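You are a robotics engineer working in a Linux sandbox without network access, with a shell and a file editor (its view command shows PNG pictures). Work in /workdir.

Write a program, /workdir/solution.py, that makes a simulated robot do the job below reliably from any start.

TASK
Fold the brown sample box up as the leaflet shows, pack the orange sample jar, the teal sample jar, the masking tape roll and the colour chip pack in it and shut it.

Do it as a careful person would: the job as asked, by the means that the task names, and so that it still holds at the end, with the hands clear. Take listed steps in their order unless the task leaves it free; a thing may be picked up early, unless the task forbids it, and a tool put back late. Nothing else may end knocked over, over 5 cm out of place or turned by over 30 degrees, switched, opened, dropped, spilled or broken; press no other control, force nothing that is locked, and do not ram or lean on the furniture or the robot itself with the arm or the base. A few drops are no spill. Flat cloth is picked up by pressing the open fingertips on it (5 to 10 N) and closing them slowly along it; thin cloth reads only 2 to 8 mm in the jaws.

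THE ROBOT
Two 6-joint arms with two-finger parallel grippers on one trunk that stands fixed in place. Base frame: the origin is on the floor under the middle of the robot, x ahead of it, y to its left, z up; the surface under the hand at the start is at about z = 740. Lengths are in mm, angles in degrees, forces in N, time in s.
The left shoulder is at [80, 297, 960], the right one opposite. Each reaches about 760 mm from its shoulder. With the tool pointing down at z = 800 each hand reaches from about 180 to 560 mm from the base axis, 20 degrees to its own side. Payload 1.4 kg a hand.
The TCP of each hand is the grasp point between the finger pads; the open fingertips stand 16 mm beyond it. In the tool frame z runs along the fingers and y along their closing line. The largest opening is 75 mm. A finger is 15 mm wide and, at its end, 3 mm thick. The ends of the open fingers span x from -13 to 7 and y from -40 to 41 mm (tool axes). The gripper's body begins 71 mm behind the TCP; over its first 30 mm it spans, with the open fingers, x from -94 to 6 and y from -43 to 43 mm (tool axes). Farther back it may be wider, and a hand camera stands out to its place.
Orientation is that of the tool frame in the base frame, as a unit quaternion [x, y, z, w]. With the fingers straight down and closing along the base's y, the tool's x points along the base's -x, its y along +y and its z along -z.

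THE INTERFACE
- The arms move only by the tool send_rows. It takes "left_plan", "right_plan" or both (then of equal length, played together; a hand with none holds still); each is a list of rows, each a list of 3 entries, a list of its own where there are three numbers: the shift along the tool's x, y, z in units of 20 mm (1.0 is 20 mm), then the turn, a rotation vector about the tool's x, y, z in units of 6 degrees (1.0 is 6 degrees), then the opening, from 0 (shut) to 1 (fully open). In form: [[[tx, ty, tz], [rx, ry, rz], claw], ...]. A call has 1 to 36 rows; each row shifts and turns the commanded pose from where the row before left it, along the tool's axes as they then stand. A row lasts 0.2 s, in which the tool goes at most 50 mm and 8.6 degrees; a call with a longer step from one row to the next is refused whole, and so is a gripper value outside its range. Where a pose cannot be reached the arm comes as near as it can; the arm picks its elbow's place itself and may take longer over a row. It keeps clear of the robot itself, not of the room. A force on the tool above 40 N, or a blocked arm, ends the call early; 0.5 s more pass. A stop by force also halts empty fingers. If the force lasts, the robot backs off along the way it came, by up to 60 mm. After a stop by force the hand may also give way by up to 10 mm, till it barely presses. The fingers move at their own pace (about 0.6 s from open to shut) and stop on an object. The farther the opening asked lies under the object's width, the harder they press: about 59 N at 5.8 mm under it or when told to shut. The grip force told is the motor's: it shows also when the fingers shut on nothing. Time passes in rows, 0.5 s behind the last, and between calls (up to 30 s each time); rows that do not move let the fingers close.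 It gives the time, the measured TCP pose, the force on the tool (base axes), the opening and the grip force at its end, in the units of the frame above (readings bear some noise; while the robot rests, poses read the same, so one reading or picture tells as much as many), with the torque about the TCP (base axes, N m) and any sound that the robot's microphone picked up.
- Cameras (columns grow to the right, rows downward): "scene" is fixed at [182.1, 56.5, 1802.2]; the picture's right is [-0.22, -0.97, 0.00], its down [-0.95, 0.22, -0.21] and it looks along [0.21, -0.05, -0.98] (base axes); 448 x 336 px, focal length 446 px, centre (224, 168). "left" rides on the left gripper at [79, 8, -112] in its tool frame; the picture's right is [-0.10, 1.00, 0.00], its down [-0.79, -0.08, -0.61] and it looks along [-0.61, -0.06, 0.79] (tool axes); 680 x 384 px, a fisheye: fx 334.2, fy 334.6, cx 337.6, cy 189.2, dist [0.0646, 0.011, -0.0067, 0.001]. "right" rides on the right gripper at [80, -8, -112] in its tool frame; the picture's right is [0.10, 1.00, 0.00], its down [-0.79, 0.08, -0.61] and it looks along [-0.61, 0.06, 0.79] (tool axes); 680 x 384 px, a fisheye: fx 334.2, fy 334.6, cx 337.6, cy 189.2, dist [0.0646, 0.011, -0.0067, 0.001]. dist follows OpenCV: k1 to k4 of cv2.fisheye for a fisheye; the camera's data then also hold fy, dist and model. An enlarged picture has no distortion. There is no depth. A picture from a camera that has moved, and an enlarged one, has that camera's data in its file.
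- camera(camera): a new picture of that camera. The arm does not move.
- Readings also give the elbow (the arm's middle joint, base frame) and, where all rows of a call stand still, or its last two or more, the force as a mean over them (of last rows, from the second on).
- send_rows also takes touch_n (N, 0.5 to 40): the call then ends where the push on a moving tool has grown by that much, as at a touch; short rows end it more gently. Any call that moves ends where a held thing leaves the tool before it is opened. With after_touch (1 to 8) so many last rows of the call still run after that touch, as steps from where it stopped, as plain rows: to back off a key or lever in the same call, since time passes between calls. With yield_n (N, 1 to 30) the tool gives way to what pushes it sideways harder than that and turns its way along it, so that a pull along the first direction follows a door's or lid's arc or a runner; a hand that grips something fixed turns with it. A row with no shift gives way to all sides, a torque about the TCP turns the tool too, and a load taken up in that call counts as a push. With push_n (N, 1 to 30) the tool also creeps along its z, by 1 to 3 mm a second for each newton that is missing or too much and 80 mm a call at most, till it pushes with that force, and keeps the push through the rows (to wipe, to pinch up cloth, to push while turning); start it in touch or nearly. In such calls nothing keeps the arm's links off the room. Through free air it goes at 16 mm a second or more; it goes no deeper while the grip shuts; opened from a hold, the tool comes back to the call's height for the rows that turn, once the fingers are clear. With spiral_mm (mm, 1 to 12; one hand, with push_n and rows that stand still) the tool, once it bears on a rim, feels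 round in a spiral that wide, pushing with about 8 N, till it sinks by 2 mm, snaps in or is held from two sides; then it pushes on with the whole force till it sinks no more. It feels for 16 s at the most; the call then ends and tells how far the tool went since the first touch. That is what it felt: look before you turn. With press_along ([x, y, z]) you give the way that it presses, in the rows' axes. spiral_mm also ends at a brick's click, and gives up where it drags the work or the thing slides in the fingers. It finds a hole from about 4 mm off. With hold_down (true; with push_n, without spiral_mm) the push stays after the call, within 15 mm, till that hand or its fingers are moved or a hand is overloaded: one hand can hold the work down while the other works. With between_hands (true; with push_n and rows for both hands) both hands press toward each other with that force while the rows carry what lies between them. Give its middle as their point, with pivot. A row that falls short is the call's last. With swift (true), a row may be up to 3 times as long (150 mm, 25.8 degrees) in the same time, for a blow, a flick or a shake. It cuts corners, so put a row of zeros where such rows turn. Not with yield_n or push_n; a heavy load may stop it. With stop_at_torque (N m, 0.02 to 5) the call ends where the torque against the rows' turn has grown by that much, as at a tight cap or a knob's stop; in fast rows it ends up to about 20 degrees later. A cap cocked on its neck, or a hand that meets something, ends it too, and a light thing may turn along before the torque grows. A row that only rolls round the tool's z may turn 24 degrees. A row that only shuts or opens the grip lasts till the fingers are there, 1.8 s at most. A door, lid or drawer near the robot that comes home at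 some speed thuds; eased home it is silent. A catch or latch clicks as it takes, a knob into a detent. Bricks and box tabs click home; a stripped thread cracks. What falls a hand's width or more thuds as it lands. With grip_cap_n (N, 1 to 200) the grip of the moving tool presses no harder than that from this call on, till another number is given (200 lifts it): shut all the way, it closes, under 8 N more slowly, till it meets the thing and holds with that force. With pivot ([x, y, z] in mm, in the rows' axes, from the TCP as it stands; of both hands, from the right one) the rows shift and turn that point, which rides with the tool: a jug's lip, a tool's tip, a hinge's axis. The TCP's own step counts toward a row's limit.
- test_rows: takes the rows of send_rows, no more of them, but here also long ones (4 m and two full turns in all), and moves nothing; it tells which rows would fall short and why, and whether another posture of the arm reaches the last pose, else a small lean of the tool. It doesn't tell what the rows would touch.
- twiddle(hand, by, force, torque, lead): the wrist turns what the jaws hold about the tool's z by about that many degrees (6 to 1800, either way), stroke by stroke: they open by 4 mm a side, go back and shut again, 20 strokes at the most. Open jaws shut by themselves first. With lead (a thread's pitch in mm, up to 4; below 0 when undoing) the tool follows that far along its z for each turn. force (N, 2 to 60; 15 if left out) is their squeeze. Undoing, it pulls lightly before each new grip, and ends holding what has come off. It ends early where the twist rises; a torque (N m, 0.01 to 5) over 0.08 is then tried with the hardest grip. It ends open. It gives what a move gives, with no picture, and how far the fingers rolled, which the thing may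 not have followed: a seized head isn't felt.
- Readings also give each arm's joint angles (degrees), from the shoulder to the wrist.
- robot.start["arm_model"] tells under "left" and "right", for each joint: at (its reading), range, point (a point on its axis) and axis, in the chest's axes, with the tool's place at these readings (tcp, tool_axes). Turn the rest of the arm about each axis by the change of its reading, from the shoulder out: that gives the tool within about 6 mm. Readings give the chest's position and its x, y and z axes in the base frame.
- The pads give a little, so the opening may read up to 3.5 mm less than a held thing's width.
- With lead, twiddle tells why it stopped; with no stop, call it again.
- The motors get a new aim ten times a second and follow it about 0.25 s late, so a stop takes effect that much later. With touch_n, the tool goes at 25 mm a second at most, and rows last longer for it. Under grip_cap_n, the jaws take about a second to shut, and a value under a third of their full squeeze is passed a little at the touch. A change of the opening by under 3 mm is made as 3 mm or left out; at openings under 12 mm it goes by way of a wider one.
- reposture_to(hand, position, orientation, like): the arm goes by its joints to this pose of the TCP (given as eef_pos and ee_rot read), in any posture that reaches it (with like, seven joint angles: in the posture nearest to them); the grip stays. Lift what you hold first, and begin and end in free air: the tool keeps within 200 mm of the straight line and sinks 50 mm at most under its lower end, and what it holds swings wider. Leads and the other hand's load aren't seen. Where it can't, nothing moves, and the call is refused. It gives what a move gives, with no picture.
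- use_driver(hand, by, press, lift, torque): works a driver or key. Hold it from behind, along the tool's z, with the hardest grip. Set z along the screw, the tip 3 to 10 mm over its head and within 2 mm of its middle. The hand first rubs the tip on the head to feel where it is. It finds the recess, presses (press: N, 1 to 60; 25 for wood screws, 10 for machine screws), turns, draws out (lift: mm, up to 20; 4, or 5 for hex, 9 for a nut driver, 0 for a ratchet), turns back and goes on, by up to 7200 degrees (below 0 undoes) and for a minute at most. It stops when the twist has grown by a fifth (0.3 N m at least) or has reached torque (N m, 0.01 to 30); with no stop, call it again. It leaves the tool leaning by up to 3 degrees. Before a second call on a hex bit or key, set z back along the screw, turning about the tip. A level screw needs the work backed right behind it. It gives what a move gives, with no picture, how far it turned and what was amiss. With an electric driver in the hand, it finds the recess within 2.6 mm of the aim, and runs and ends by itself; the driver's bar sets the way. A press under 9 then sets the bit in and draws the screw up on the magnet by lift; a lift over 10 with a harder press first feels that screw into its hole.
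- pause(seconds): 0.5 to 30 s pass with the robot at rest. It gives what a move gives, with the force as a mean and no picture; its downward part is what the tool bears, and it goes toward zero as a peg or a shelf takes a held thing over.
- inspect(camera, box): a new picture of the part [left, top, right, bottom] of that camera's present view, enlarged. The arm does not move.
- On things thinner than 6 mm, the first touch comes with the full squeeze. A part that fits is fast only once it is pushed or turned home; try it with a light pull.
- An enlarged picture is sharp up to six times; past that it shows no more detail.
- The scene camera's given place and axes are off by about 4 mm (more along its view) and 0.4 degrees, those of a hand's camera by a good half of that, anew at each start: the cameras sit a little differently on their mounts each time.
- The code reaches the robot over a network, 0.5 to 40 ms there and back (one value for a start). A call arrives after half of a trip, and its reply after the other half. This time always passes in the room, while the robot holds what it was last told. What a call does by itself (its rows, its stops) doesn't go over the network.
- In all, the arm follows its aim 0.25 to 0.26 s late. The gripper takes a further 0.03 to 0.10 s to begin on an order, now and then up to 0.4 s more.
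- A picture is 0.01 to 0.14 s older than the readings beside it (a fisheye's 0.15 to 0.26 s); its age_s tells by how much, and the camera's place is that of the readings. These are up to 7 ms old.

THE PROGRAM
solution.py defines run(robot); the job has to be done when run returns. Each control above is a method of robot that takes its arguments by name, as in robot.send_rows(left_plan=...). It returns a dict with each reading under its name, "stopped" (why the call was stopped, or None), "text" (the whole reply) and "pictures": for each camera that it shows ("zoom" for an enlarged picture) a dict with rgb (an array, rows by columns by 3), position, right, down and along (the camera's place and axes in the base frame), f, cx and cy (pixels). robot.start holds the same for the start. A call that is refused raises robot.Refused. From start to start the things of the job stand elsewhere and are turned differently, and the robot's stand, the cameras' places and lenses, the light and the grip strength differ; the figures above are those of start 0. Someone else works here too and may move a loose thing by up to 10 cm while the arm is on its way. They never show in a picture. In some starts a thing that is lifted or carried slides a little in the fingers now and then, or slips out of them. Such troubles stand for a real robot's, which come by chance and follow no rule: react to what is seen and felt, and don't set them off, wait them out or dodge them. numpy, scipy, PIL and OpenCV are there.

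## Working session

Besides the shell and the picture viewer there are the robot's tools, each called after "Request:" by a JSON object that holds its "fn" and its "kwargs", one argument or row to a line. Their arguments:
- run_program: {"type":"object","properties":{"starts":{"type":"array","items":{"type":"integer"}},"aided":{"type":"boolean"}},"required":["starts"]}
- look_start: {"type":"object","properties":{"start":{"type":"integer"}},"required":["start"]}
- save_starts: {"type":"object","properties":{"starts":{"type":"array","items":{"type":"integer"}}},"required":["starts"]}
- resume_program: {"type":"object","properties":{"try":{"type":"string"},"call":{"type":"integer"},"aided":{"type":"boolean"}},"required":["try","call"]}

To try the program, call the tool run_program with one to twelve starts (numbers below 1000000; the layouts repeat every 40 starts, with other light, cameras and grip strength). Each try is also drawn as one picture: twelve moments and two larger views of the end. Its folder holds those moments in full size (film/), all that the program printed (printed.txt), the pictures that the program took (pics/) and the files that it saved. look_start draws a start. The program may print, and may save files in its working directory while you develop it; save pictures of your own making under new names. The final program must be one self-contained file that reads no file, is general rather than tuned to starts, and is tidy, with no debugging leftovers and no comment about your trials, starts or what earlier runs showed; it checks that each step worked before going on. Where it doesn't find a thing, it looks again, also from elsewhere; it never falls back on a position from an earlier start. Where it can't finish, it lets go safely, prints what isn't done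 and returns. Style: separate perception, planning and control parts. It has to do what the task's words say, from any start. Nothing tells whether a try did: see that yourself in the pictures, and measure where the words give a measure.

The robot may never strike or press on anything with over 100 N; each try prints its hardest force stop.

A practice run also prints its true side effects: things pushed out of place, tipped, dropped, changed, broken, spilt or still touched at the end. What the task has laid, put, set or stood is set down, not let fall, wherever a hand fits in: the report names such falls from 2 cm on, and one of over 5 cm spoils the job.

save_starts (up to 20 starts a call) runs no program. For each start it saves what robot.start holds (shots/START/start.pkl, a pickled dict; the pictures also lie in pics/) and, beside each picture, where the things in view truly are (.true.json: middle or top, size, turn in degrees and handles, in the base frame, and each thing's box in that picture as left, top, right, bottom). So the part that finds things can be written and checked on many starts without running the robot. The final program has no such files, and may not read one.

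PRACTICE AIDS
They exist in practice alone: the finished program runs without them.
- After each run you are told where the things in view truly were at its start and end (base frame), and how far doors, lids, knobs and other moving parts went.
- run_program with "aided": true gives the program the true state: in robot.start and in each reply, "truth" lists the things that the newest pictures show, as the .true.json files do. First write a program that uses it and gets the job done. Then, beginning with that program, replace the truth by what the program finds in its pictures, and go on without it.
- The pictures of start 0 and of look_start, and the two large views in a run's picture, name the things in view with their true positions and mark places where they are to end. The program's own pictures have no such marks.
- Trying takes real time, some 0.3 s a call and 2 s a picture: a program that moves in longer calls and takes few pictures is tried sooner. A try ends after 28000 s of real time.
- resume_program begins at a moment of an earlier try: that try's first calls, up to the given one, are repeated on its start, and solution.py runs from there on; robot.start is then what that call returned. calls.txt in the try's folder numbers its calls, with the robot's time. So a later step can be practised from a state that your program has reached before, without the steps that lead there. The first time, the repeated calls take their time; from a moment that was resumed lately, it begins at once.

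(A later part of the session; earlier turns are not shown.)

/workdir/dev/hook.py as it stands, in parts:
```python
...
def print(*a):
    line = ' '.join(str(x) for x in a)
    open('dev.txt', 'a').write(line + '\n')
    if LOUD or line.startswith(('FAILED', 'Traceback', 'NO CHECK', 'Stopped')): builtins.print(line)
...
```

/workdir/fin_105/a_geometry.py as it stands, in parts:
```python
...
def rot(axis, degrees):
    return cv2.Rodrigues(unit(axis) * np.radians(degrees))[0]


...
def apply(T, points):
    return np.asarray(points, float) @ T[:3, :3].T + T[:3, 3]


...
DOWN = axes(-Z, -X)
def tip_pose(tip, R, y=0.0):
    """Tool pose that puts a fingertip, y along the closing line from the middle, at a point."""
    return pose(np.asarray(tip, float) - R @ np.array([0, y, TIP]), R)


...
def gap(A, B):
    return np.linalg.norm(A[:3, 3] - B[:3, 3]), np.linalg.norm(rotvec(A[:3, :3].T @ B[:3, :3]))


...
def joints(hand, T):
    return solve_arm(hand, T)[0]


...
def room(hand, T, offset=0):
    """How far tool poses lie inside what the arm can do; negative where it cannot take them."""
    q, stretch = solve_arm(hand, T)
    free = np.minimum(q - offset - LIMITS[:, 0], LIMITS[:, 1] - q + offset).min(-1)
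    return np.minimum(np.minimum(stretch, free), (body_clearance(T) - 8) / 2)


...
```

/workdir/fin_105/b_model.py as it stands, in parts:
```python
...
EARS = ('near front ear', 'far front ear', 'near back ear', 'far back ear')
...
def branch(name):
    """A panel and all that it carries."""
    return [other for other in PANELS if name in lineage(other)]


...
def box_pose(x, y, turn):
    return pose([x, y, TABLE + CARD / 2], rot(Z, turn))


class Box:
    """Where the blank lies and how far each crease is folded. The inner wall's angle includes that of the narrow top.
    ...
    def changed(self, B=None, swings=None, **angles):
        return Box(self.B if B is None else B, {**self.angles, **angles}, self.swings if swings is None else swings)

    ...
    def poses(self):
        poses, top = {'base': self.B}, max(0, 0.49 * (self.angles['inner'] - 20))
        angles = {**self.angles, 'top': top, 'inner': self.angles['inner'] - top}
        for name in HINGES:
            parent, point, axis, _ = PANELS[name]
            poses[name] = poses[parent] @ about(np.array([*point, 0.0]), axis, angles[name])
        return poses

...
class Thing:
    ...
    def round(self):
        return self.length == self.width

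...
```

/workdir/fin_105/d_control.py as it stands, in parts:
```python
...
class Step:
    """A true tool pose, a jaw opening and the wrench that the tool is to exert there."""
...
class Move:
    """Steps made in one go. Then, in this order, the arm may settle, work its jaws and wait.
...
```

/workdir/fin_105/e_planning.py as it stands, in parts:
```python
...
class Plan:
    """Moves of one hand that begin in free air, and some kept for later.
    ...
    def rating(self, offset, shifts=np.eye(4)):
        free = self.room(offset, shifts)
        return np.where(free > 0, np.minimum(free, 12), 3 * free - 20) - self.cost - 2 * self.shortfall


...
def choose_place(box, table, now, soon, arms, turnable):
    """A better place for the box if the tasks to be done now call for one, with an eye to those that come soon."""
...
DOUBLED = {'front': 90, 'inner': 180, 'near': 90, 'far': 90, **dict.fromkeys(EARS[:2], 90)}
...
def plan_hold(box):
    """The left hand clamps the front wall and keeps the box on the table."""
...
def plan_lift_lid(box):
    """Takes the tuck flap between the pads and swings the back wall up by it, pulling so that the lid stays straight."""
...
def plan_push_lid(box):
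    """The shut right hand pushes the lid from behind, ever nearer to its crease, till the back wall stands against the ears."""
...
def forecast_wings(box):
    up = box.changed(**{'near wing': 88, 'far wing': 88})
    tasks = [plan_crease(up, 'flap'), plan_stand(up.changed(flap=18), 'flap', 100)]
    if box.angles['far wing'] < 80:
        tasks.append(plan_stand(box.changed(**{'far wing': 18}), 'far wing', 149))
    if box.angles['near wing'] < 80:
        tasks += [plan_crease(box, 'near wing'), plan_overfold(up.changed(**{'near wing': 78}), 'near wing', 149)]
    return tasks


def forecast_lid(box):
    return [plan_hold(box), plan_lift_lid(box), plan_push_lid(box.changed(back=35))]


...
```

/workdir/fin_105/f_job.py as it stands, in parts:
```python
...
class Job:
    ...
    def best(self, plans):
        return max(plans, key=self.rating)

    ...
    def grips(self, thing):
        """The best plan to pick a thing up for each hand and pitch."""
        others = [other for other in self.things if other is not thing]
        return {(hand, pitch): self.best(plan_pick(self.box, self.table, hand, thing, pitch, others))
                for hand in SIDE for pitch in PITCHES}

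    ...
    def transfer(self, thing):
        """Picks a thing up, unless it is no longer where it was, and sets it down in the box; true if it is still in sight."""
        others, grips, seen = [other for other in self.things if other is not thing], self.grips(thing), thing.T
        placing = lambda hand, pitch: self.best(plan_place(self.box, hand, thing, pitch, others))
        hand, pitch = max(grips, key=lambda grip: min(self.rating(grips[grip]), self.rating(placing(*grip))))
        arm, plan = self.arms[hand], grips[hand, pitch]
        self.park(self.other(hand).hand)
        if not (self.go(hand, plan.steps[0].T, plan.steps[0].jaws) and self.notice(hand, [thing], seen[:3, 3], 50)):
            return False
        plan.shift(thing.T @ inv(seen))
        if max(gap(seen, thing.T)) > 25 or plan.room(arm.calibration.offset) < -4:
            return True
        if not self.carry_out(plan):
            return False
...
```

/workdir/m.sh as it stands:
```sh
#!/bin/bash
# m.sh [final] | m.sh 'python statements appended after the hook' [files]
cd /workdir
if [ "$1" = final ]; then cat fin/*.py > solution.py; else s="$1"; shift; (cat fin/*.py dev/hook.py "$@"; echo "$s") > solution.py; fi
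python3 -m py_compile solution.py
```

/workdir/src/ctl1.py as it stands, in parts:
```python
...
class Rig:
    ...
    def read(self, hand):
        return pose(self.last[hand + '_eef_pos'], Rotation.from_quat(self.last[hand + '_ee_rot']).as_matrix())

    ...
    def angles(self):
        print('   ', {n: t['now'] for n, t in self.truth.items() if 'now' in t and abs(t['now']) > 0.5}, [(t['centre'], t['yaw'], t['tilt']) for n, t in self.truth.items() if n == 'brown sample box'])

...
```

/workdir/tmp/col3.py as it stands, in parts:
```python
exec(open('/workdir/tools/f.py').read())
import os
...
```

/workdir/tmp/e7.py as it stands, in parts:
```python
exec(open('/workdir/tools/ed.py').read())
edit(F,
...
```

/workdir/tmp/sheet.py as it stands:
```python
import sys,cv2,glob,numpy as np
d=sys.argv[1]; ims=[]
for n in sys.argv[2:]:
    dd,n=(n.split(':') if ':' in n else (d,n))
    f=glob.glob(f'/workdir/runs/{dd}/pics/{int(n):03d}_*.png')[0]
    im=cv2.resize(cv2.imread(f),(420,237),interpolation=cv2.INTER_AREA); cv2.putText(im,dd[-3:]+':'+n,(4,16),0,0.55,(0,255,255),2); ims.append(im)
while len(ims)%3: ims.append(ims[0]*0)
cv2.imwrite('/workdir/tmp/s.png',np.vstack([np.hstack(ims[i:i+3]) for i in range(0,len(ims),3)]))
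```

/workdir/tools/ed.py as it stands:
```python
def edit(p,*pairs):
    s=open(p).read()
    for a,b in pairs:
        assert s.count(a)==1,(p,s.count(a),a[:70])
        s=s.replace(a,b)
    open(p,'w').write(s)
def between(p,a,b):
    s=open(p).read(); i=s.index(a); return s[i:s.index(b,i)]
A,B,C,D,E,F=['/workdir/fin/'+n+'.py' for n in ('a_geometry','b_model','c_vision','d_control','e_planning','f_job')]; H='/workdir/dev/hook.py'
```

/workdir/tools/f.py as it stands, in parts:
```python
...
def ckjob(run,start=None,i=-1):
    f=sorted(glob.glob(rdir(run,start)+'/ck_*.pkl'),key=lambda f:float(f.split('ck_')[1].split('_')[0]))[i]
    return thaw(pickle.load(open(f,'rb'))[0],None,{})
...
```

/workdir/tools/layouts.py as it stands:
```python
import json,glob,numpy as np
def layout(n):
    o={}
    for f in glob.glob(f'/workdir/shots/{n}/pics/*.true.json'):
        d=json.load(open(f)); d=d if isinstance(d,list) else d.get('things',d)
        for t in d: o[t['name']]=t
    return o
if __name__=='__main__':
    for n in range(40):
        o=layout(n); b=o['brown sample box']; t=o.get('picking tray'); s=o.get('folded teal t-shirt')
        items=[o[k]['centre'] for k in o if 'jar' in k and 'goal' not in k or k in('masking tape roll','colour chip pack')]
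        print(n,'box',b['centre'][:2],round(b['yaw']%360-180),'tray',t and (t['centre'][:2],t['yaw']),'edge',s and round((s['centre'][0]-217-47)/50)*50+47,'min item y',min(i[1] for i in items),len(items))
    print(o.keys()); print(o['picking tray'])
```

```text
truly, parts that move: brown sample box right front ear turns from 90 (shut) to 0 (open) degrees: -0 at the start, -17.9 to 143.2 on the way, 89.6 at the end; brown sample box right side turns from 90 (shut) to 0 (open) degrees: 0 at the start, 0 to 142.6 on the way, 89.1 at the end; brown sample box right back ear turns from 90 (shut) to 0 (open) degrees: 0 at the start, -17.9 to 146.3 on the way, 86.9 at the end; brown sample box front wall turns from 90 (shut) to 0 (open) degrees: -0 at the start, -0.1 to 91.3 on the way, 89.5 at the end; brown sample box inner wall turns from 90 (shut) to 0 (open) degrees: -0 at the start, -0 to 122.1 on the way, 91.6 at the end; brown sample box wall top turns from 90 (shut) to 0 (open) degrees: -0 at the start, -0.4 to 90.6 on the way, 87.6 at the end; brown sample box back wall turns from 90 (shut) to 0 (open) degrees: -0 at the start, -1.4 to 39.3 on the way, 37.7 at the end; brown sample box right lid wing turns from 90 (shut) to 0 (open) degrees: 0 at the start, 0 to 151.4 on the way, 90.3 at the end
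Stopped because the teal sample jar could not be put in the box. Not done: packing the things, shutting the lid.

start 307: the program ran to its end; ended at 1888 s after 903 calls; force stops 1, the hardest at 40 N; side effects: none; picture: runs/105_start307/film.png
truly, at the start (base frame, mm): brown sample box middle [437.0, -205.0, 741.0], turned -173.0 degrees; orange sample jar middle [360.0, 138.0, 759.0], turned -68.0 degrees; brown sample box inside top [437.0, -207.0, 743.0], turned -173.0 degrees; teal sample jar middle [388.0, 67.0, 759.0], turned -68.0 degrees; masking tape roll middle [444.0, 169.0, 753.0], turned -158.0 degrees; colour chip pack middle [472.0, 99.0, 753.0], turned -68.0 degrees; brown sample box right front ear middle [306.0, -108.0, 741.0], turned to -0.0 degrees (shut 90.0, open 0.0); brown sample box right side middle [320.0, -220.0, 741.0], turned to 0.0 degrees (shut 90.0, open 0.0); folded teal t-shirt middle [464.0, 378.0, 792.0], turned -90.0 degrees; brown sample box front wall middle [423.0, -93.0, 741.0], turned to -0.0 degrees (shut 90.0, open 0.0); brown sample box wall top middle [419.0, -63.0, 741.0], turned to -0.0 degrees (shut 90.0, open 0.0); brown sample box right back ear middle [334.0, -331.0, 741.0], turned to 0.0 degrees (shut 90.0, open 0.0); folded teal t-shirt middle [477.0, 377.0, 771.0], turned -89.0 degrees; brown sample box inner wall middle [416.0, -34.0, 741.0], turned to -0.0 degrees (shut 90.0, open 0.0); folded teal t-shirt middle [468.0, 380.0, 750.0], turned -91.0 degrees; brown sample box back wall middle [451.0, -317.0, 741.0], turned to -0.0 degrees (shut 90.0, open 0.0)
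truly, at the end (base frame, mm): brown sample box middle [418.0, -164.0, 741.0], turned 168.0 degrees; orange sample jar middle [419.0, -205.0, 758.0], turned -159.0 degrees; brown sample box inside top [418.0, -166.0, 743.0], turned 168.0 degrees; teal sample jar middle [365.0, -194.0, 758.0], turned 80.0 degrees; masking tape roll middle [453.0, -153.0, 752.0], turned -171.0 degrees; colour chip pack middle [386.0, -129.0, 752.0], turned -162.0 degrees; folded teal t-shirt middle [464.0, 378.0, 792.0], turned -90.0 degrees; folded teal t-shirt middle [477.0, 377.0, 771.0], turned -89.0 degrees; mini roller sleeve middle [317.0, -721.0, 770.0], turned 180.0 degrees; folded teal t-shirt middle [468.0, 380.0, 750.0], turned -91.0 degrees; sanding block middle [407.0, -675.0, 758.0], turned -90.0 degrees; stencil brush middle [317.0, -779.0, 781.0], turned 180.0 degrees; brown sample box right back ear middle [340.0, -233.0, 768.0], turned to 89.6 degrees (shut 90.0, open 0.0); brown sample box back wall middle [400.0, -250.0, 768.0], turned to 87.7 degrees (shut 90.0, open 0.0); brown sample box left back ear middle [462.0, -258.0, 768.0], turned to 89.7 degrees (shut 90.0, open 0.0); pink tape roll middle [317.0, -846.0, 749.0], turned 180.0 degrees
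truly, parts that move: brown sample box right front ear turns from 90 (shut) to 0 (open) degrees: -0 at the start, -30.8 to 146.9 on the way, 89.6 at the end; brown sample box right side turns from 90 (shut) to 0 (open) degrees: 0 at the start, 0 to 149 on the way, 89.7 at the end; brown sample box front wall turns from 90 (shut) to 0 (open) degrees: -0 at the start, -0.1 to 90.8 on the way, 89.5 at the end; brown sample box wall top turns from 90 (shut) to 0 (open) degrees: -0 at the start, -0.4 to 90.1 on the way, 85.2 at the end; brown sample box right back ear turns from 90 (shut) to 0 (open) degrees: 0 at the start, -31.2 to 145 on the way, 89.6 at the end; brown sample box inner wall turns from 90 (shut) to 0 (open) degrees: -0 at the start, -0 to 119.3 on the way, 94 at the end; brown sample box back wall turns from 90 (shut) to 0 (open) degrees: -0 at the start, -1.3 to 90.5 on the way, 87.7 at the end; brown sample box right lid wing turns from 90 (shut) to 0 (open) degrees: 0 at the start, 0 to 152.1 on the way, 88.6 at the end

start 311: the program ran to its end; ended at 1826 s after 866 calls; force stops 1, the hardest at 40 N; side effects: none; picture: runs/105_start311/film.png
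truly, at the start (base frame, mm): brown sample box middle [369.0, -204.0, 741.0], turned -164.0 degrees; orange sample jar middle [367.0, 147.0, 759.0], turned -88.0 degrees; brown sample box inside top [369.0, -206.0, 743.0], turned -164.0 degrees; teal sample jar middle [370.0, 71.0, 759.0], turned -88.0 degrees; masking tape roll middle [457.0, 149.0, 753.0], turned -178.0 degrees; colour chip pack middle [460.0, 73.0, 753.0], turned -88.0 degrees; folded teal t-shirt middle [414.0, 378.0, 792.0], turned -90.0 degrees; brown sample box right side middle [255.0, -237.0, 741.0], turned to -0.0 degrees (shut 90.0, open 0.0); brown sample box right front ear middle [224.0, -129.0, 741.0], turned to -0.0 degrees (shut 90.0, open 0.0); brown sample box front wall middle [337.0, -95.0, 741.0], turned to -0.0 degrees (shut 90.0, open 0.0); folded teal t-shirt middle [427.0, 377.0, 771.0], turned -89.0 degrees; brown sample box wall top middle [329.0, -67.0, 741.0], turned to 0.0 degrees (shut 90.0, open 0.0); folded teal t-shirt middle [418.0, 380.0, 750.0], turned -91.0 degrees; brown sample box inner wall middle [321.0, -38.0, 741.0], turned to 0.0 degrees (shut 90.0, open 0.0); brown sample box right back ear middle [286.0, -345.0, 741.0], turned to 0.0 degrees (shut 90.0, open 0.0); brown sample box back wall middle [400.0, -313.0, 741.0], turned to -0.0 degrees (shut 90.0, open 0.0)
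truly, at the end (base frame, mm): brown sample box middle [465.0, -167.0, 741.0], turned 174.0 degrees; orange sample jar middle [463.0, -214.0, 758.0], turned -153.0 degrees; brown sample box inside top [465.0, -168.0, 743.0], turned 174.0 degrees; teal sample jar middle [409.0, -205.0, 758.0], turned -174.0 degrees; masking tape roll middle [499.0, -153.0, 752.0], turned 174.0 degrees; colour chip pack middle [431.0, -142.0, 752.0], turned 25.0 degrees; folded teal t-shirt middle [414.0, 378.0, 792.0], turned -90.0 degrees; folded teal t-shirt middle [427.0, 377.0, 771.0], turned -89.0 degrees; folded teal t-shirt middle [418.0, 380.0, 750.0], turned -91.0 degrees; mini roller sleeve middle [267.0, -721.0, 770.0], turned 180.0 degrees; sanding block middle [357.0, -675.0, 758.0], turned -90.0 degrees; stencil brush middle [267.0, -779.0, 781.0], turned 180.0 degrees; brown sample box right back ear middle [394.0, -243.0, 768.0], turned to 89.6 degrees (shut 90.0, open 0.0); brown sample box back wall middle [456.0, -254.0, 768.0], turned to 87.8 degrees (shut 90.0, open 0.0); pink tape roll middle [267.0, -846.0, 749.0], turned 180.0 degrees; brown sample box left back ear middle [518.0, -256.0, 768.0], turned to 89.5 degrees (shut 90.0, open 0.0)
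truly, parts that move: brown sample box right side turns from 90 (shut) to 0 (open) degrees: -0 at the start, -0 to 149.7 on the way, 89.7 at the end; brown sample box right front ear turns from 90 (shut) to 0 (open) degrees: -0 at the start, -39.8 to 146.8 on the way, 89.6 at the end; brown sample box front wall turns from 90 (shut) to 0 (open) degrees: -0 at the start, -0.3 to 90.6 on the way, 89.5 at the end; brown sample box wall top turns from 90 (shut) to 0 (open) degrees: 0 at the start, -0.3 to 90.2 on the way, 86.8 at the end; brown sample box inner wall turns from 90 (shut) to 0 (open) degrees: 0 at the start, 0 to 119 on the way, 92.4 at the end; brown sample box right back ear turns from 90 (shut) to 0 (open) degrees: 0 at the start, -39.7 to 150.2 on the way, 89.6 at the end; brown sample box back wall turns from 90 (shut) to 0 (open) degrees: -0 at the start, -0.7 to 90.5 on the way, 87.8 at the end; brown sample box left side turns from 90 (shut) to 0 (open) degrees: 0 at the start, 0 to 148.2 on the way, 89.7 at the end

start 319: the program ran to its end; ended at 1946 s after 916 calls; force stops 3, the hardest at 40 N; side effects: none; picture: runs/105_start319/film.png
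truly, at the start (base frame, mm): brown sample box middle [379.0, -160.0, 741.0], turned -177.0 degrees; orange sample jar middle [423.0, 235.0, 759.0], turned -104.0 degrees; brown sample box inside top [379.0, -161.0, 743.0], turned -177.0 degrees; teal sample jar middle [405.0, 161.0, 759.0], turned -104.0 degrees; masking tape roll middle [510.0, 211.0, 753.0], turned 166.0 degrees; colour chip pack middle [491.0, 137.0, 753.0], turned -104.0 degrees; brown sample box right front ear middle [255.0, -53.0, 741.0], turned to -0.0 degrees (shut 90.0, open 0.0); brown sample box right side middle [260.0, -165.0, 741.0], turned to -0.0 degrees (shut 90.0, open 0.0); brown sample box front wall middle [373.0, -47.0, 741.0], turned to -0.0 degrees (shut 90.0, open 0.0); brown sample box wall top middle [372.0, -17.0, 741.0], turned to -0.0 degrees (shut 90.0, open 0.0); brown sample box inner wall middle [371.0, 13.0, 741.0], turned to -0.0 degrees (shut 90.0, open 0.0); picking tray middle [461.0, 186.0, 747.0], turned -104.0 degrees; brown sample box right back ear middle [266.0, -278.0, 741.0], turned to 0.0 degrees (shut 90.0, open 0.0); brown sample box left front ear middle [491.0, -42.0, 741.0], turned to -0.0 degrees (shut 90.0, open 0.0); brown sample box back wall middle [384.0, -273.0, 741.0], turned to -0.0 degrees (shut 90.0, open 0.0); brown sample box left side middle [497.0, -154.0, 741.0], turned to 0.0 degrees (shut 90.0, open 0.0)
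truly, at the end (base frame, mm): brown sample box middle [365.0, -92.0, 741.0], turned -178.0 degrees; orange sample jar middle [377.0, -137.0, 758.0], turned -99.0 degrees; brown sample box inside top [365.0, -94.0, 743.0], turned -178.0 degrees; teal sample jar middle [319.0, -138.0, 758.0], turned -63.0 degrees; masking tape roll middle [402.0, -66.0, 752.0], turned 147.0 degrees; colour chip pack middle [329.0, -73.0, 752.0], turned -147.0 degrees; mini roller sleeve middle [317.0, -671.0, 770.0], turned 180.0 degrees; folded teal t-shirt middle [464.0, 428.0, 792.0], turned -90.0 degrees; sanding block middle [407.0, -625.0, 758.0], turned -90.0 degrees; folded teal t-shirt middle [477.0, 427.0, 771.0], turned -89.0 degrees; stencil brush middle [317.0, -729.0, 781.0], turned 180.0 degrees; folded teal t-shirt middle [468.0, 430.0, 750.0], turned -91.0 degrees; pink tape roll middle [317.0, -796.0, 749.0], turned 180.0 degrees; brown sample box right back ear middle [306.0, -178.0, 768.0], turned to 89.5 degrees (shut 90.0, open 0.0); picking tray middle [461.0, 187.0, 747.0], turned -104.0 degrees; brown sample box back wall middle [369.0, -180.0, 768.0], turned to 87.9 degrees (shut 90.0, open 0.0)
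truly, parts that move: brown sample box right front ear turns from 90 (shut) to 0 (open) degrees: -0 at the start, -18.2 to 148 on the way, 89.6 at the end; brown sample box right side turns from 90 (shut) to 0 (open) degrees: -0 at the start, -0 to 142.7 on the way, 89.7 at the end; brown sample box front wall turns from 90 (shut) to 0 (open) degrees: -0 at the start, -0.1 to 90.9 on the way, 89.5 at the end; brown sample box wall top turns from 90 (shut) to 0 (open) degrees: -0 at the start, -0.2 to 90.6 on the way, 87.5 at the end; brown sample box inner wall turns from 90 (shut) to 0 (open) degrees: -0 at the start, -0 to 123.1 on the way, 91.9 at the end; brown sample box right back ear turns from 90 (shut) to 0 (open) degrees: 0 at the start, -18.2 to 150.4 on the way, 89.5 at the end; brown sample box left front ear turns from 90 (shut) to 0 (open) degrees: -0 at the start, -25 to 145.5 on the way, 89.6 at the end; brown sample box back wall turns from 90 (shut) to 0 (open) degrees: -0 at the start, -0.7 to 90.5 on the way, 87.9 at the end
```

```bash
cd /workdir; cmp solution.py solution_105.py && echo same; tail -3 runs/105_start2020/calls.txt; ls runs/105_start2020/pics/*.png | tail -32 | xargs -n1 basename | tr '\n' ' '; echo; tail -3 runs/105_start304/calls.txt;  ls runs/105_start304/pics/*.png | tail -60 | xargs -n1 basename | tr '\n' ' '
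```

```text
same
730 1474.6 s send_rows
731 1481.8 s send_rows
732 1484.3 s send_rows
539_right.png 542_right.png 554_right.png 557_right.png 574_right.png 578_right.png 592_right.png 595_right.png 611_right.png 614_right.png 626_right.png 630_right.png 644_right.png 647_right.png 665_right.png 668_right.png 683_right.png 687_left.png 690_left.png 699_right.png 702_right.png 717_right.png 725_right.png 730_left.png 734_left.png 741_right.png 744_right.png 758_right.png 766_right.png 772_left.png 775_left.png 785_right.png 
1119 2453.3 s pause
1120 2453.4 s camera
1121 2459.3 s send_rows
468_right.png 481_right.png 484_right.png 496_right.png 501_left.png 505_right.png 511_left.png 528_right.png 531_right.png 543_right.png 549_left.png 554_right.png 560_left.png 581_right.png 615_right.png 618_right.png 621_right.png 633_right.png 638_left.png 644_right.png 653_left.png 680_right.png 700_right.png 703_right.png 717_right.png 720_right.png 733_right.png 736_right.png 752_right.png 755_right.png 769_right.png 772_right.png 785_right.png 788_right.png 791_right.png 804_right.png 807_right.png 810_right.png 822_right.png 825_right.png 842_right.png 845_right.png 861_right.png 864_right.png 880_right.png 883_right.png 897_right.png 900_right.png 916_right.png 919_right.png 933_right.png 937_left.png 940_left.png 950_right.png 953_right.png 965_right.png 968_right.png 981_right.png 985_left.png 989_right.png 
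```

View /workdir/runs/105_start2020/film.png

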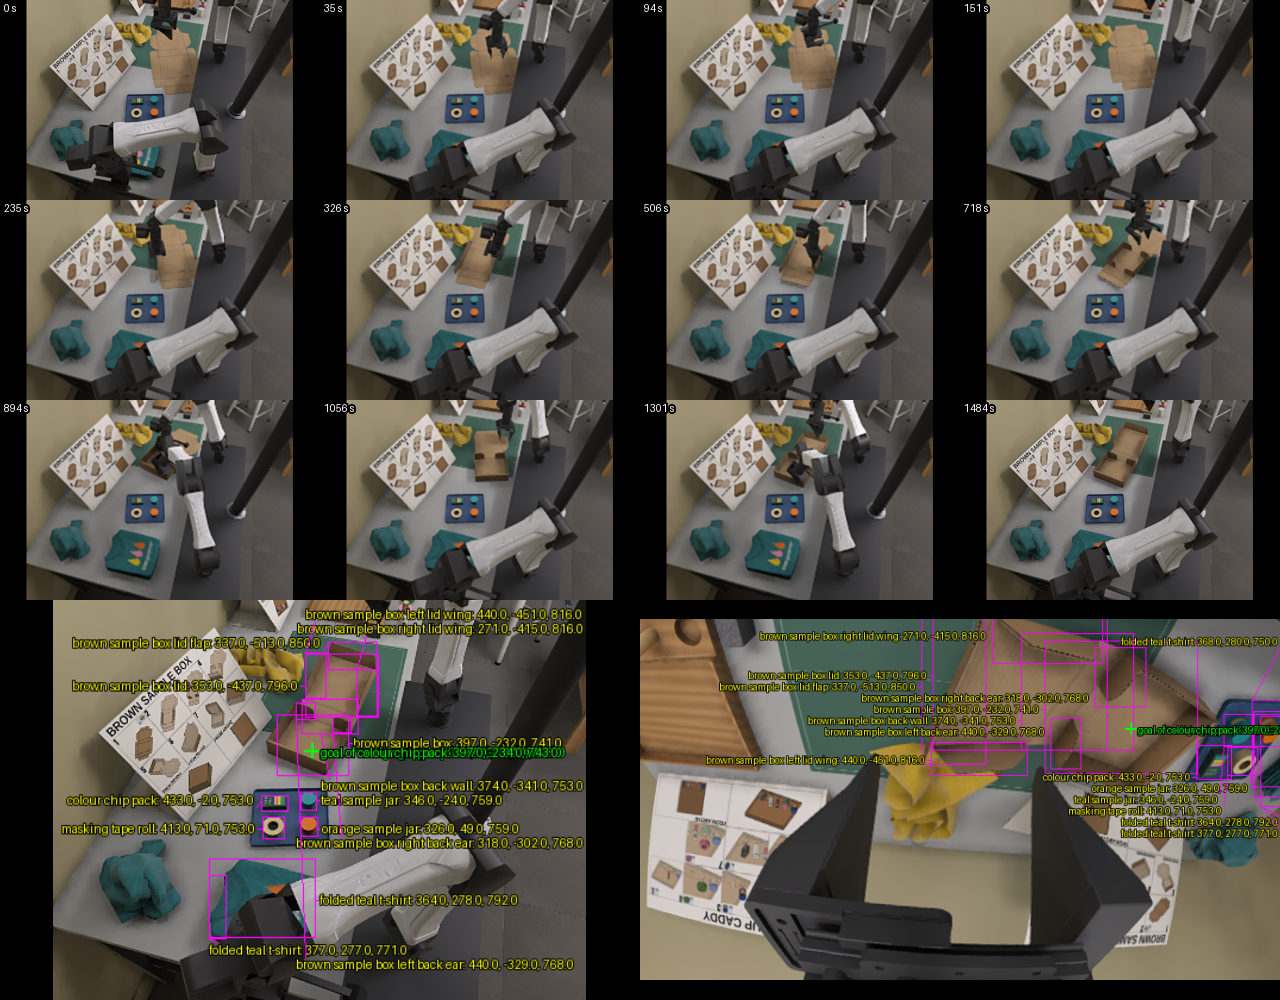

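```bash
cd /workdir && cat > tmp/t2020.py <<'EOF'
exec(open('/workdir/tools/f.py').read())
job=ckjob('104',2020)
box=job.box.changed(box_pose(390,-242,-15),**DOUBLED,**dict.fromkeys(EARS[2:],87),**{'near wing':94,'far wing':89,'flap':60,'lid':-1})
for back in (0,20,24.5,28,31,35):
    b=box.changed(back=back)
    print(back,[(f.__name__[5:],round(float(job.best(f(b)).room(job.arms[job.best(f(b)).hand].calibration.offset)),1)) for f in (plan_hold,plan_lift_lid,plan_push_lid)])
b=box.changed(back=24.5)
for p in plan_push_lid(b): print(room('right',p.poses,job.arms['right'].calibration.offset), joints('right',p.poses[0]))
for tasks in (forecast_lid(b),[plan_hold(b),plan_push_lid(b)]):
    B=choose_place(b,job.table,tasks,[],job.arms,True); print(None if B is None else np.array(Box(B).place))
    if B is not None: c=b.changed(B); print([job.rating(job.best(f(c))) for f in (plan_hold,plan_push_lid)])
EOF
python3 tmp/t2020.py; ls runs/105_start304/pics/ | grep png | sort -n | tail -62 | tr '\n' ' '; grep -h "lift_lid" -A2 runs/09[5-8]_start*/dev.txt | grep -o " b[a-z]* [-0-9]*/[-0-9]*" | tr '\n' ' '
```

```text
0 [('hold', 9.4), ('lift_lid', 9.2), ('push_lid', -16.7)]
20 [('hold', 9.4), ('lift_lid', 14.0), ('push_lid', -12.2)]
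24.5 [('hold', 9.4), ('lift_lid', 14.0), ('push_lid', -4.9)]
28 [('hold', 9.4), ('lift_lid', 14.0), ('push_lid', -4.9)]
31 [('hold', 9.4), ('lift_lid', 14.0), ('push_lid', -0.6)]
35 [('hold', 9.4), ('lift_lid', 14.0), ('push_lid', 4.7)]
[-3.6 -3.5 -0.4 16.8 20.8 30.2 32.6 36.5 44.6 36.1 31.3 20.6 -4.9] [-66.4  64.7  58.7  92.3  41.6 -57.4]
[-18.   -3.6   7.2   6.4   7.5  15.3  26.8  37.   43.9  36.7  19.8   7.4 -16.9] [-63.4  74.8  39.2 106.7  48.3 -59.3]
[ -9.1 -11.8  -8.3   8.6  24.8  28.1  30.7  36.5  35.6  36.1  28.4  24.6   8.1] [-69.3  57.1  73.8  78.9  34.9 -54.2]
None
[ 400. -240.  -10.]
[np.float64(7.006780770459713), np.float64(0.42948017609803557)]
804_right.png 807_right.png 810_right.png 822_right.png 825_right.png 842_right.png 845_right.png 861_right.png 864_right.png 880_right.png 883_right.png 897_right.png 900_right.png 916_right.png 919_right.png 933_right.png 937_left.png 940_left.png 950_right.png 953_right.png 965_right.png 968_right.png 981_right.png 985_left.png 989_right.png 1001_right.png 1006_left.png 1016_left.png 1025_left.png 1029_right.png 1044_right.png 1047_right.png 1052_left.png 1056_right.png 1060_left.png 1064_right.png 1068_left.png 1083_left.png 1091_left.png 1094_left.png 1097_left.png 1100_left.png 1113_left.png 1123_left.png 1127_right.png 1129_right.png 1133_right.png 1138_left.png 1142_right.png 1146_left.png 1150_right.png 1154_left.png 1158_right.png 1160_right.png 1164_right.png 1168_right.png 1172_left.png 1176_right.png 1180_left.png 1184_right.png 1187_right.png 1189_right.png  back 40/40  back 27/-0  back 22/-0  back 38/39  back 27/25  back 28/-0  back 39/39  back 26/25  back 26/-0  back 28/-0  back 28/-0  back 25/-0  back 27/26  back 27/-0  back 26/26  back 25/26  back 26/26  back 27/-0  back 27/26  back 28/0  back 28/0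  back 27/26  back 28/-0  back 28/-0  back 25/26  back 27/25  back 27/-0  back 28/27  back 28/-0  back 39/39  back 26/26  back 41/41  back 27/26  back 25/25  back 28/-0 
```

```bash
cd /workdir && python3 tmp/sheet.py 105_start304 985 1006 1025 1029 1044 1052 1060 1068 1138 1146 1154 1172 && grep -n "def room" -A14 fin/b_model.py fin/a_geometry.py; grep -n "def body_clearance" -A10 fin/*.py; grep -n "LIMITS\b.*=" fin/*.py; grep -n "class Thing" -A45 fin/b_model.py
```

```text
fin/a_geometry.py:175:def room(hand, T, offset=0):
fin/a_geometry.py-176-    """How far tool poses lie inside what the arm can do; negative where it cannot take them."""
fin/a_geometry.py-177-    q, stretch = solve_arm(hand, T)
fin/a_geometry.py-178-    free = np.minimum(q - offset - LIMITS[:, 0], LIMITS[:, 1] - q + offset).min(-1)
fin/a_geometry.py-179-    return np.minimum(np.minimum(stretch, free), (body_clearance(T) - 8) / 2)
fin/a_geometry.py-180-
fin/a_geometry.py-181-
fin/a_geometry.py-182-def hand_shape():
fin/a_geometry.py-183-    """Points on one finger, with y from its pad, and on the hand's body and camera."""
fin/a_geometry.py-184-    finger = [(x, y, TIP - s) for s in range(8, 81, 8) for y in (0, min(3 + 0.3 * s, 24))
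fin/a_geometry.py-185-              for x in np.linspace(np.interp(s, (0, 20, 40, 54, 64, 70), (-6, -23, -40, -58, -78, -98)), 7, 3 + s // 10)]
fin/a_geometry.py-186-    block = lambda *spans: list(itertools.product(*(np.linspace(a, b, int((b - a) / 18) + 2) for a, b in spans)))
fin/a_geometry.py-187-    body = block((-96, 6), (-43, 43), (-88, -66)) + block((-73, -15), (-29, 29), (-200, -100))
fin/a_geometry.py-188-    return np.array(finger), np.array(body + block((72, 100), (-20, 20), (-138, -107)))
fin/a_geometry.py-189-
fin/a_geometry.py:167:def body_clearance(T):
fin/a_geometry.py-168-    """Distance of the hand, as balls round its fingers, camera, body and wrist, from the platform and the arms' columns."""
fin/a_geometry.py-169-    x, y, z = np.moveaxis(T[..., :3, :] @ BALLS.T, -2, 0)
fin/a_geometry.py-170-    platform = np.hypot(np.maximum(x - PLATFORM, 0), np.maximum(z - 847, 0)) - RADII
fin/a_geometry.py-171-    column = np.hypot(x - 84, abs(y) - 300) - RADII - 25
fin/a_geometry.py-172-    return np.minimum(platform[..., :3].min(-1), column[..., 1::2].min(-1))
fin/a_geometry.py-173-
fin/a_geometry.py-174-
fin/a_geometry.py-175-def room(hand, T, offset=0):
fin/a_geometry.py-176-    """How far tool poses lie inside what the arm can do; negative where it cannot take them."""
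fin/a_geometry.py-177-    q, stretch = solve_arm(hand, T)
fin/a_geometry.py:32:LIMITS = np.array([[-148, 173], [-88, 118], [2, 175], [-88, 88], [2, 178], [-118, 118]], float)
128:class Thing:
129-    """A thing to be packed: its size, its spot in the box, the paints of its top, and its pose once it has been seen."""
130-
131-    def __init__(self, name, length, width, height, spot, pattern):
132-        self.name, self.length, self.width, self.height = name, length, width, height
133-        self.spot, self.pattern, self.T, self.fell = spot, pattern, None, False
134-
135-    @property
136-    def round(self):
137-        return self.length == self.width
138-
139-    def placed(self, T):
140-        other = copy.copy(self)
141-        other.T = T
142-        return other
143-
144-    def clearance(self, points):
145-        a, b, z = np.moveaxis(apply(inv(self.T), points), -1, 0)
146-        aside = np.hypot(a, b) - self.width / 2 if self.round else np.maximum(abs(a) - self.length / 2, abs(b) - self.width / 2)
147-        return np.maximum(aside, z - self.height).min()
148-
149-    def lies_in(self, box):
150-        """Whether it lies in the box, out of the way of the wings and the tuck flap."""
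151-        T = inv(box.B) @ self.T
152-        half = self.width / 2 if self.round else abs(T[:2, :2]) @ [self.length / 2, self.width / 2]
153-        return bool(np.all(T[:2, 3] - half > [-84, -82]) and np.all(T[:2, 3] + half < [84, 68]))
154-
155-
156-def things_to_pack():
157-    """A pattern lists paints with their weights and the rings (radii) or bars (middle, length, width) that they fill."""
158-    orange = [('orange', 1, (-1, 18.5)), ('orange', -1, (21, 27)), ('teal', -0.6, (21, 27))]
159-    teal = [('teal', 1, (-1, 18.5)), ('teal', -1, (21, 27)), ('teal', -0.6, (27, 35))]
160-    roll = [('cream', 1, (15, 25)), ('cream', -0.6, (-1, 11)), ('cream', -0.4, (29, 34))]
161-    bars = [part for paint, middle in (('teal', -23), ('yellow', -13), ('pink', -3))
162-            for part in ((paint, 0.36, (middle, 7, 25)), (paint, -0.6, (17, 28, 34)), (paint, -0.3, (-32, 4, 34)))]
163-    return [Thing('orange sample jar', 39, 39, 30, (10, -44), orange),
164-            Thing('teal sample jar', 39, 39, 30, (-48, -44), teal),
165-            Thing('masking tape roll', 53, 53, 19, (40, 26), roll),
166-            Thing('colour chip pack', 64, 36, 18, (-38, 24), bars)]
```

View /workdir/tmp/s.png

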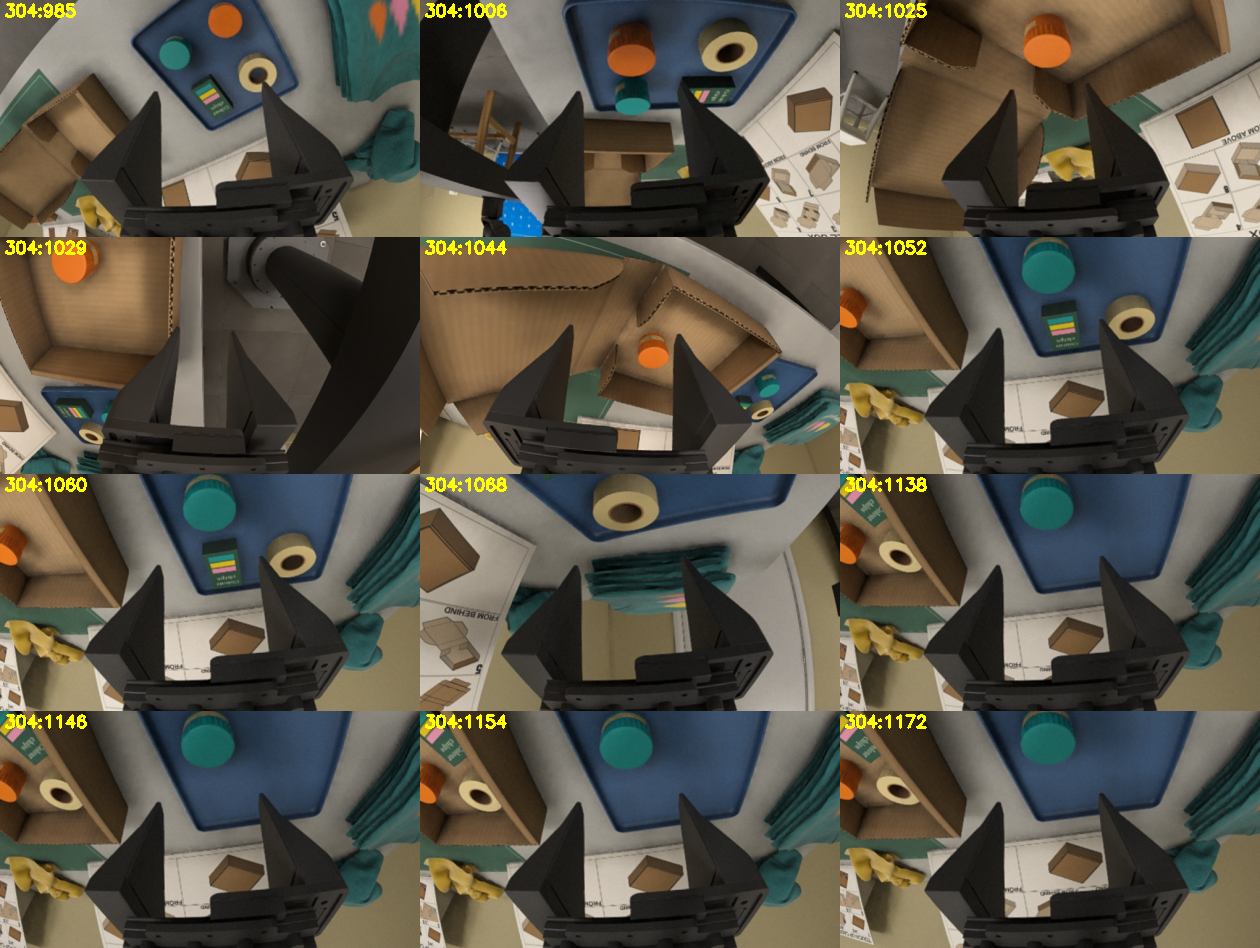

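```bash
cd /workdir && python3 tmp/sheet.py 105_start304 1047 1056 1133 && sed -n '984,1003p' runs/105_start304/calls.txt | tr '\n' ';'; cat runs/105_start304/pics/1056_right.json;  cat runs/105_start304/pics/1060_left.json; grep -n "def look" -A22 fin/d_control.py
```

```text
984 2020.4 s send_rows;985 2021.8 s pause;986 2021.8 s camera;987 2037.7 s send_rows;988 2044.8 s send_rows;989 2046.3 s pause;990 2046.3 s camera;991 2063.8 s send_rows;992 2069.1 s send_rows;993 2070.5 s pause;994 2070.5 s camera;995 2087.2 s send_rows;996 2094.3 s send_rows;997 2095.7 s pause;998 2095.7 s camera;999 2108.8 s send_rows;1000 2114.0 s send_rows;1001 2115.4 s pause;1002 2115.4 s camera;1003 2116.1 s send_rows;{"position": [481.5, 75.5, 935.0], "right": [-0.2121, -0.9732, 0.0887], "down": [-0.8212, 0.2267, 0.5238], "along": [-0.5299, 0.0382, -0.8472], "f": 334.2, "cx": 337.6, "cy": 189.2, "fy": 334.6, "dist": [0.0646, 0.011, -0.0067, 0.001], "model": "fisheye", "age_s": 0.241}{"position": [337.2, 97.5, 900.2], "right": [0.1663, 0.986, 0.0003], "down": [0.4916, -0.0832, 0.8669], "along": [0.8548, -0.1439, -0.4985], "f": 334.2, "cx": 337.6, "cy": 189.2, "fy": 334.6, "dist": [0.0646, 0.011, -0.0067, 0.001], "model": "fisheye", "age_s": 0.189}231:    def look(self, camera):
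232-        """A view taken once the arms have come to rest, without what they hide."""
233-        self.call('pause', seconds=0.9)
234-        picture, own = self.call('camera', camera=camera)['pictures'][camera], self.arms.get(camera)
235-        view = own.calibration.correct(picture, own.width) if own else View(picture, self.scene.cast)
236-        for arm in self.arms.values():
237-            if arm.load:
238-                view.hide(apply(arm.at, [[0, 0, 8]]), 0.65 * arm.load.length)
239-            if arm is not own:
240-                elbow, wrist = linkage(arm.hand, joints(arm.hand, arm.at))[1][2:4]
241-                view.hide(hand_points(arm.at, arm.width), 11)
242-                view.hide(np.linspace(elbow, wrist, 10), 40)
243-        return view
```

View /workdir/tmp/s.png

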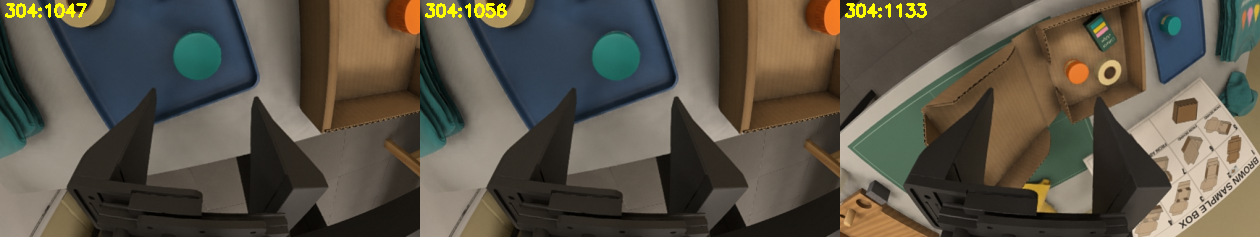

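```bash
cd /workdir && cat > tmp/t2021.py <<'EOF'
exec(open('/workdir/tools/f.py').read())
def variants(box,pitches,alongs,lows):
    def behind(total, force=0, radius=None, off=0):
        P = box.changed(back=min(total, 90), lid=max(total - 90, 0)).poses()['lid']
        tip = apply(P, [along, -139.3 - (radius or np.interp(total, (50, 80), (135, 100))), -3.5 - off])
        tilt = np.interp(total, (70, 90, 110), (low, 50, 40))
        return Step(tip_pose(tip, box.B[:3, :3] @ rot(X, tilt) @ rot(Y, -pitch) @ DOWN), 0, force * P[:3, 2], tip)
    start = box.angles['back'] + box.angles['lid']
    for pitch,along,low in itertools.product(pitches,alongs,lows):
        p=Plan('right', box, [
            Move(behind(start - 3, 0, 215, 12)),
            Move(behind(start - 3, 0, 175, 4), behind(start), stride=15),
            Move(*(behind(total, 2.5) for total in np.linspace(start, 104, 7)[1:]), stride=15, wait=10),
            Move(*map(behind, (90, 70, 50)), behind(44, 0, 215, 12), stride=15)],
            branch('back'), abs(pitch - 20) / 5+along/20, {'back': 40}); p.tag=(pitch,along,low); yield p
for run,s in (('104',2020),('104',264),('098',180),('098',163),('097',132),('097',121),('098',190)):
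    job=ckjob(run,s,0); job.box.__dict__.setdefault('swings',())
    box=job.box.changed(**DOUBLED,**dict.fromkeys(EARS[2:],87),**{'near wing':94,'far wing':89,'flap':60,'lid':-1})
    o='%d:'%s
    for name,back,v in (('old',35,((20,10,30),(0,),(55,))),('25',25,((20,10,30),(0,),(55,))),('25+',25,((20,10,15,25,30),(0,30),(55,)))):
        B=choose_place(box,job.table,[plan_hold(box),plan_lift_lid(box),variants(box.changed(back=back),*v)],[],job.arms,True)
        c=box.changed(B) if B is not None else box
        p=job.best(variants(c.changed(back=24.5),*v))
        o+='  %s %s h%.0f l%.0f p%.0f %s'%(name,np.round(c.place).astype(int),job.rating(job.best(plan_hold(c))),job.rating(job.best(plan_lift_lid(c))),p.room(job.arms['right'].calibration.offset),p.tag[:2])
    print(o,flush=True)
EOF
python3 tmp/t2021.py; grep -h "push_lid" runs/09[5-8]_start*/dev.txt | awk '{print $4}' | tr '\n' ' '
```

```text
2020:  old [ 390 -250  -15] h8 l7 p-7 (20, 0)  25 [ 400 -240  -10] h7 l11 p2 (30, 0)  25+ [ 400 -240  -10] h7 l11 p2 (30, 0)
264:  old [ 450 -200  -10] h12 l10 p14 (30, 0)  25 [ 450 -200  -10] h12 l10 p14 (30, 0)  25+ [ 450 -200  -10] h12 l10 p14 (30, 0)
180:  old [ 410 -210  -10] h10 l11 p7 (30, 0)  25 [ 410 -220  -10] h10 l11 p7 (30, 0)  25+ [ 410 -210  -10] h10 l11 p13 (30, 30)
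163:  old [ 420 -200  -10] h10 l10 p12 (30, 0)  25 [ 420 -200  -10] h10 l10 p12 (30, 0)  25+ [ 420 -200  -10] h10 l10 p12 (30, 0)
132:  old [ 470 -250  -15] h12 l10 p14 (30, 0)  25 [ 470 -250  -15] h12 l10 p14 (30, 0)  25+ [ 470 -250  -15] h12 l10 p14 (30, 0)
121:  old [ 420 -250  -15] h12 l10 p-3 (30, 0)  25 [ 420 -220  -10] h12 l11 p12 (30, 0)  25+ [ 440 -200  -10] h12 l11 p12 (25, 0)
190:  old [ 450 -240  -15] h12 l10 p11 (30, 0)  25 [ 460 -240  -15] h12 l10 p16 (30, 0)  25+ [ 460 -240  -15] h12 l10 p16 (30, 0)
15 14 18 29 13 16 13 14 25 14 25 28 14 9 11 15 17 27 15 16 12 16 9 18 25 10 27 9 2 20 26 28 16 14 24 
```

```bash
cd /workdir && cat > tmp/e8.py <<'EOF'
exec(open('/workdir/tools/ed.py').read())
edit(E,
("""    return [plan_hold(box), plan_lift_lid(box), plan_push_lid(box.changed(back=35))]
""","""    if box.angles['back'] < 20:
        return [plan_hold(box), plan_lift_lid(box), plan_push_lid(box.changed(back=25))]
    return [plan_hold(box), plan_push_lid(box)]
"""))
edit(F,
('''        """Picks a thing up, unless it is no longer where it was, and sets it down in the box; true if it is still in sight."""
''','''        """Picks a thing up, unless it is no longer where it was, and sets it down in the box; true if it is still in sight.

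        The hands see places a little differently, so one that is already over the thing is favoured.
        """
'''),
("""        hand, pitch = max(grips, key=lambda grip: min(self.rating(grips[grip]), self.rating(placing(*grip))))
""","""        favour = {hand: 6 * (gap(arm.at, seen)[0] < 125) for hand, arm in self.arms.items()}
        hand, pitch = max(grips, key=lambda grip: min(self.rating(grips[grip]), self.rating(placing(*grip))) + favour[grip[0]])
"""))
EOF
python3 tmp/e8.py && ./m.sh "STOP=None"
```

```text
(no output)
```

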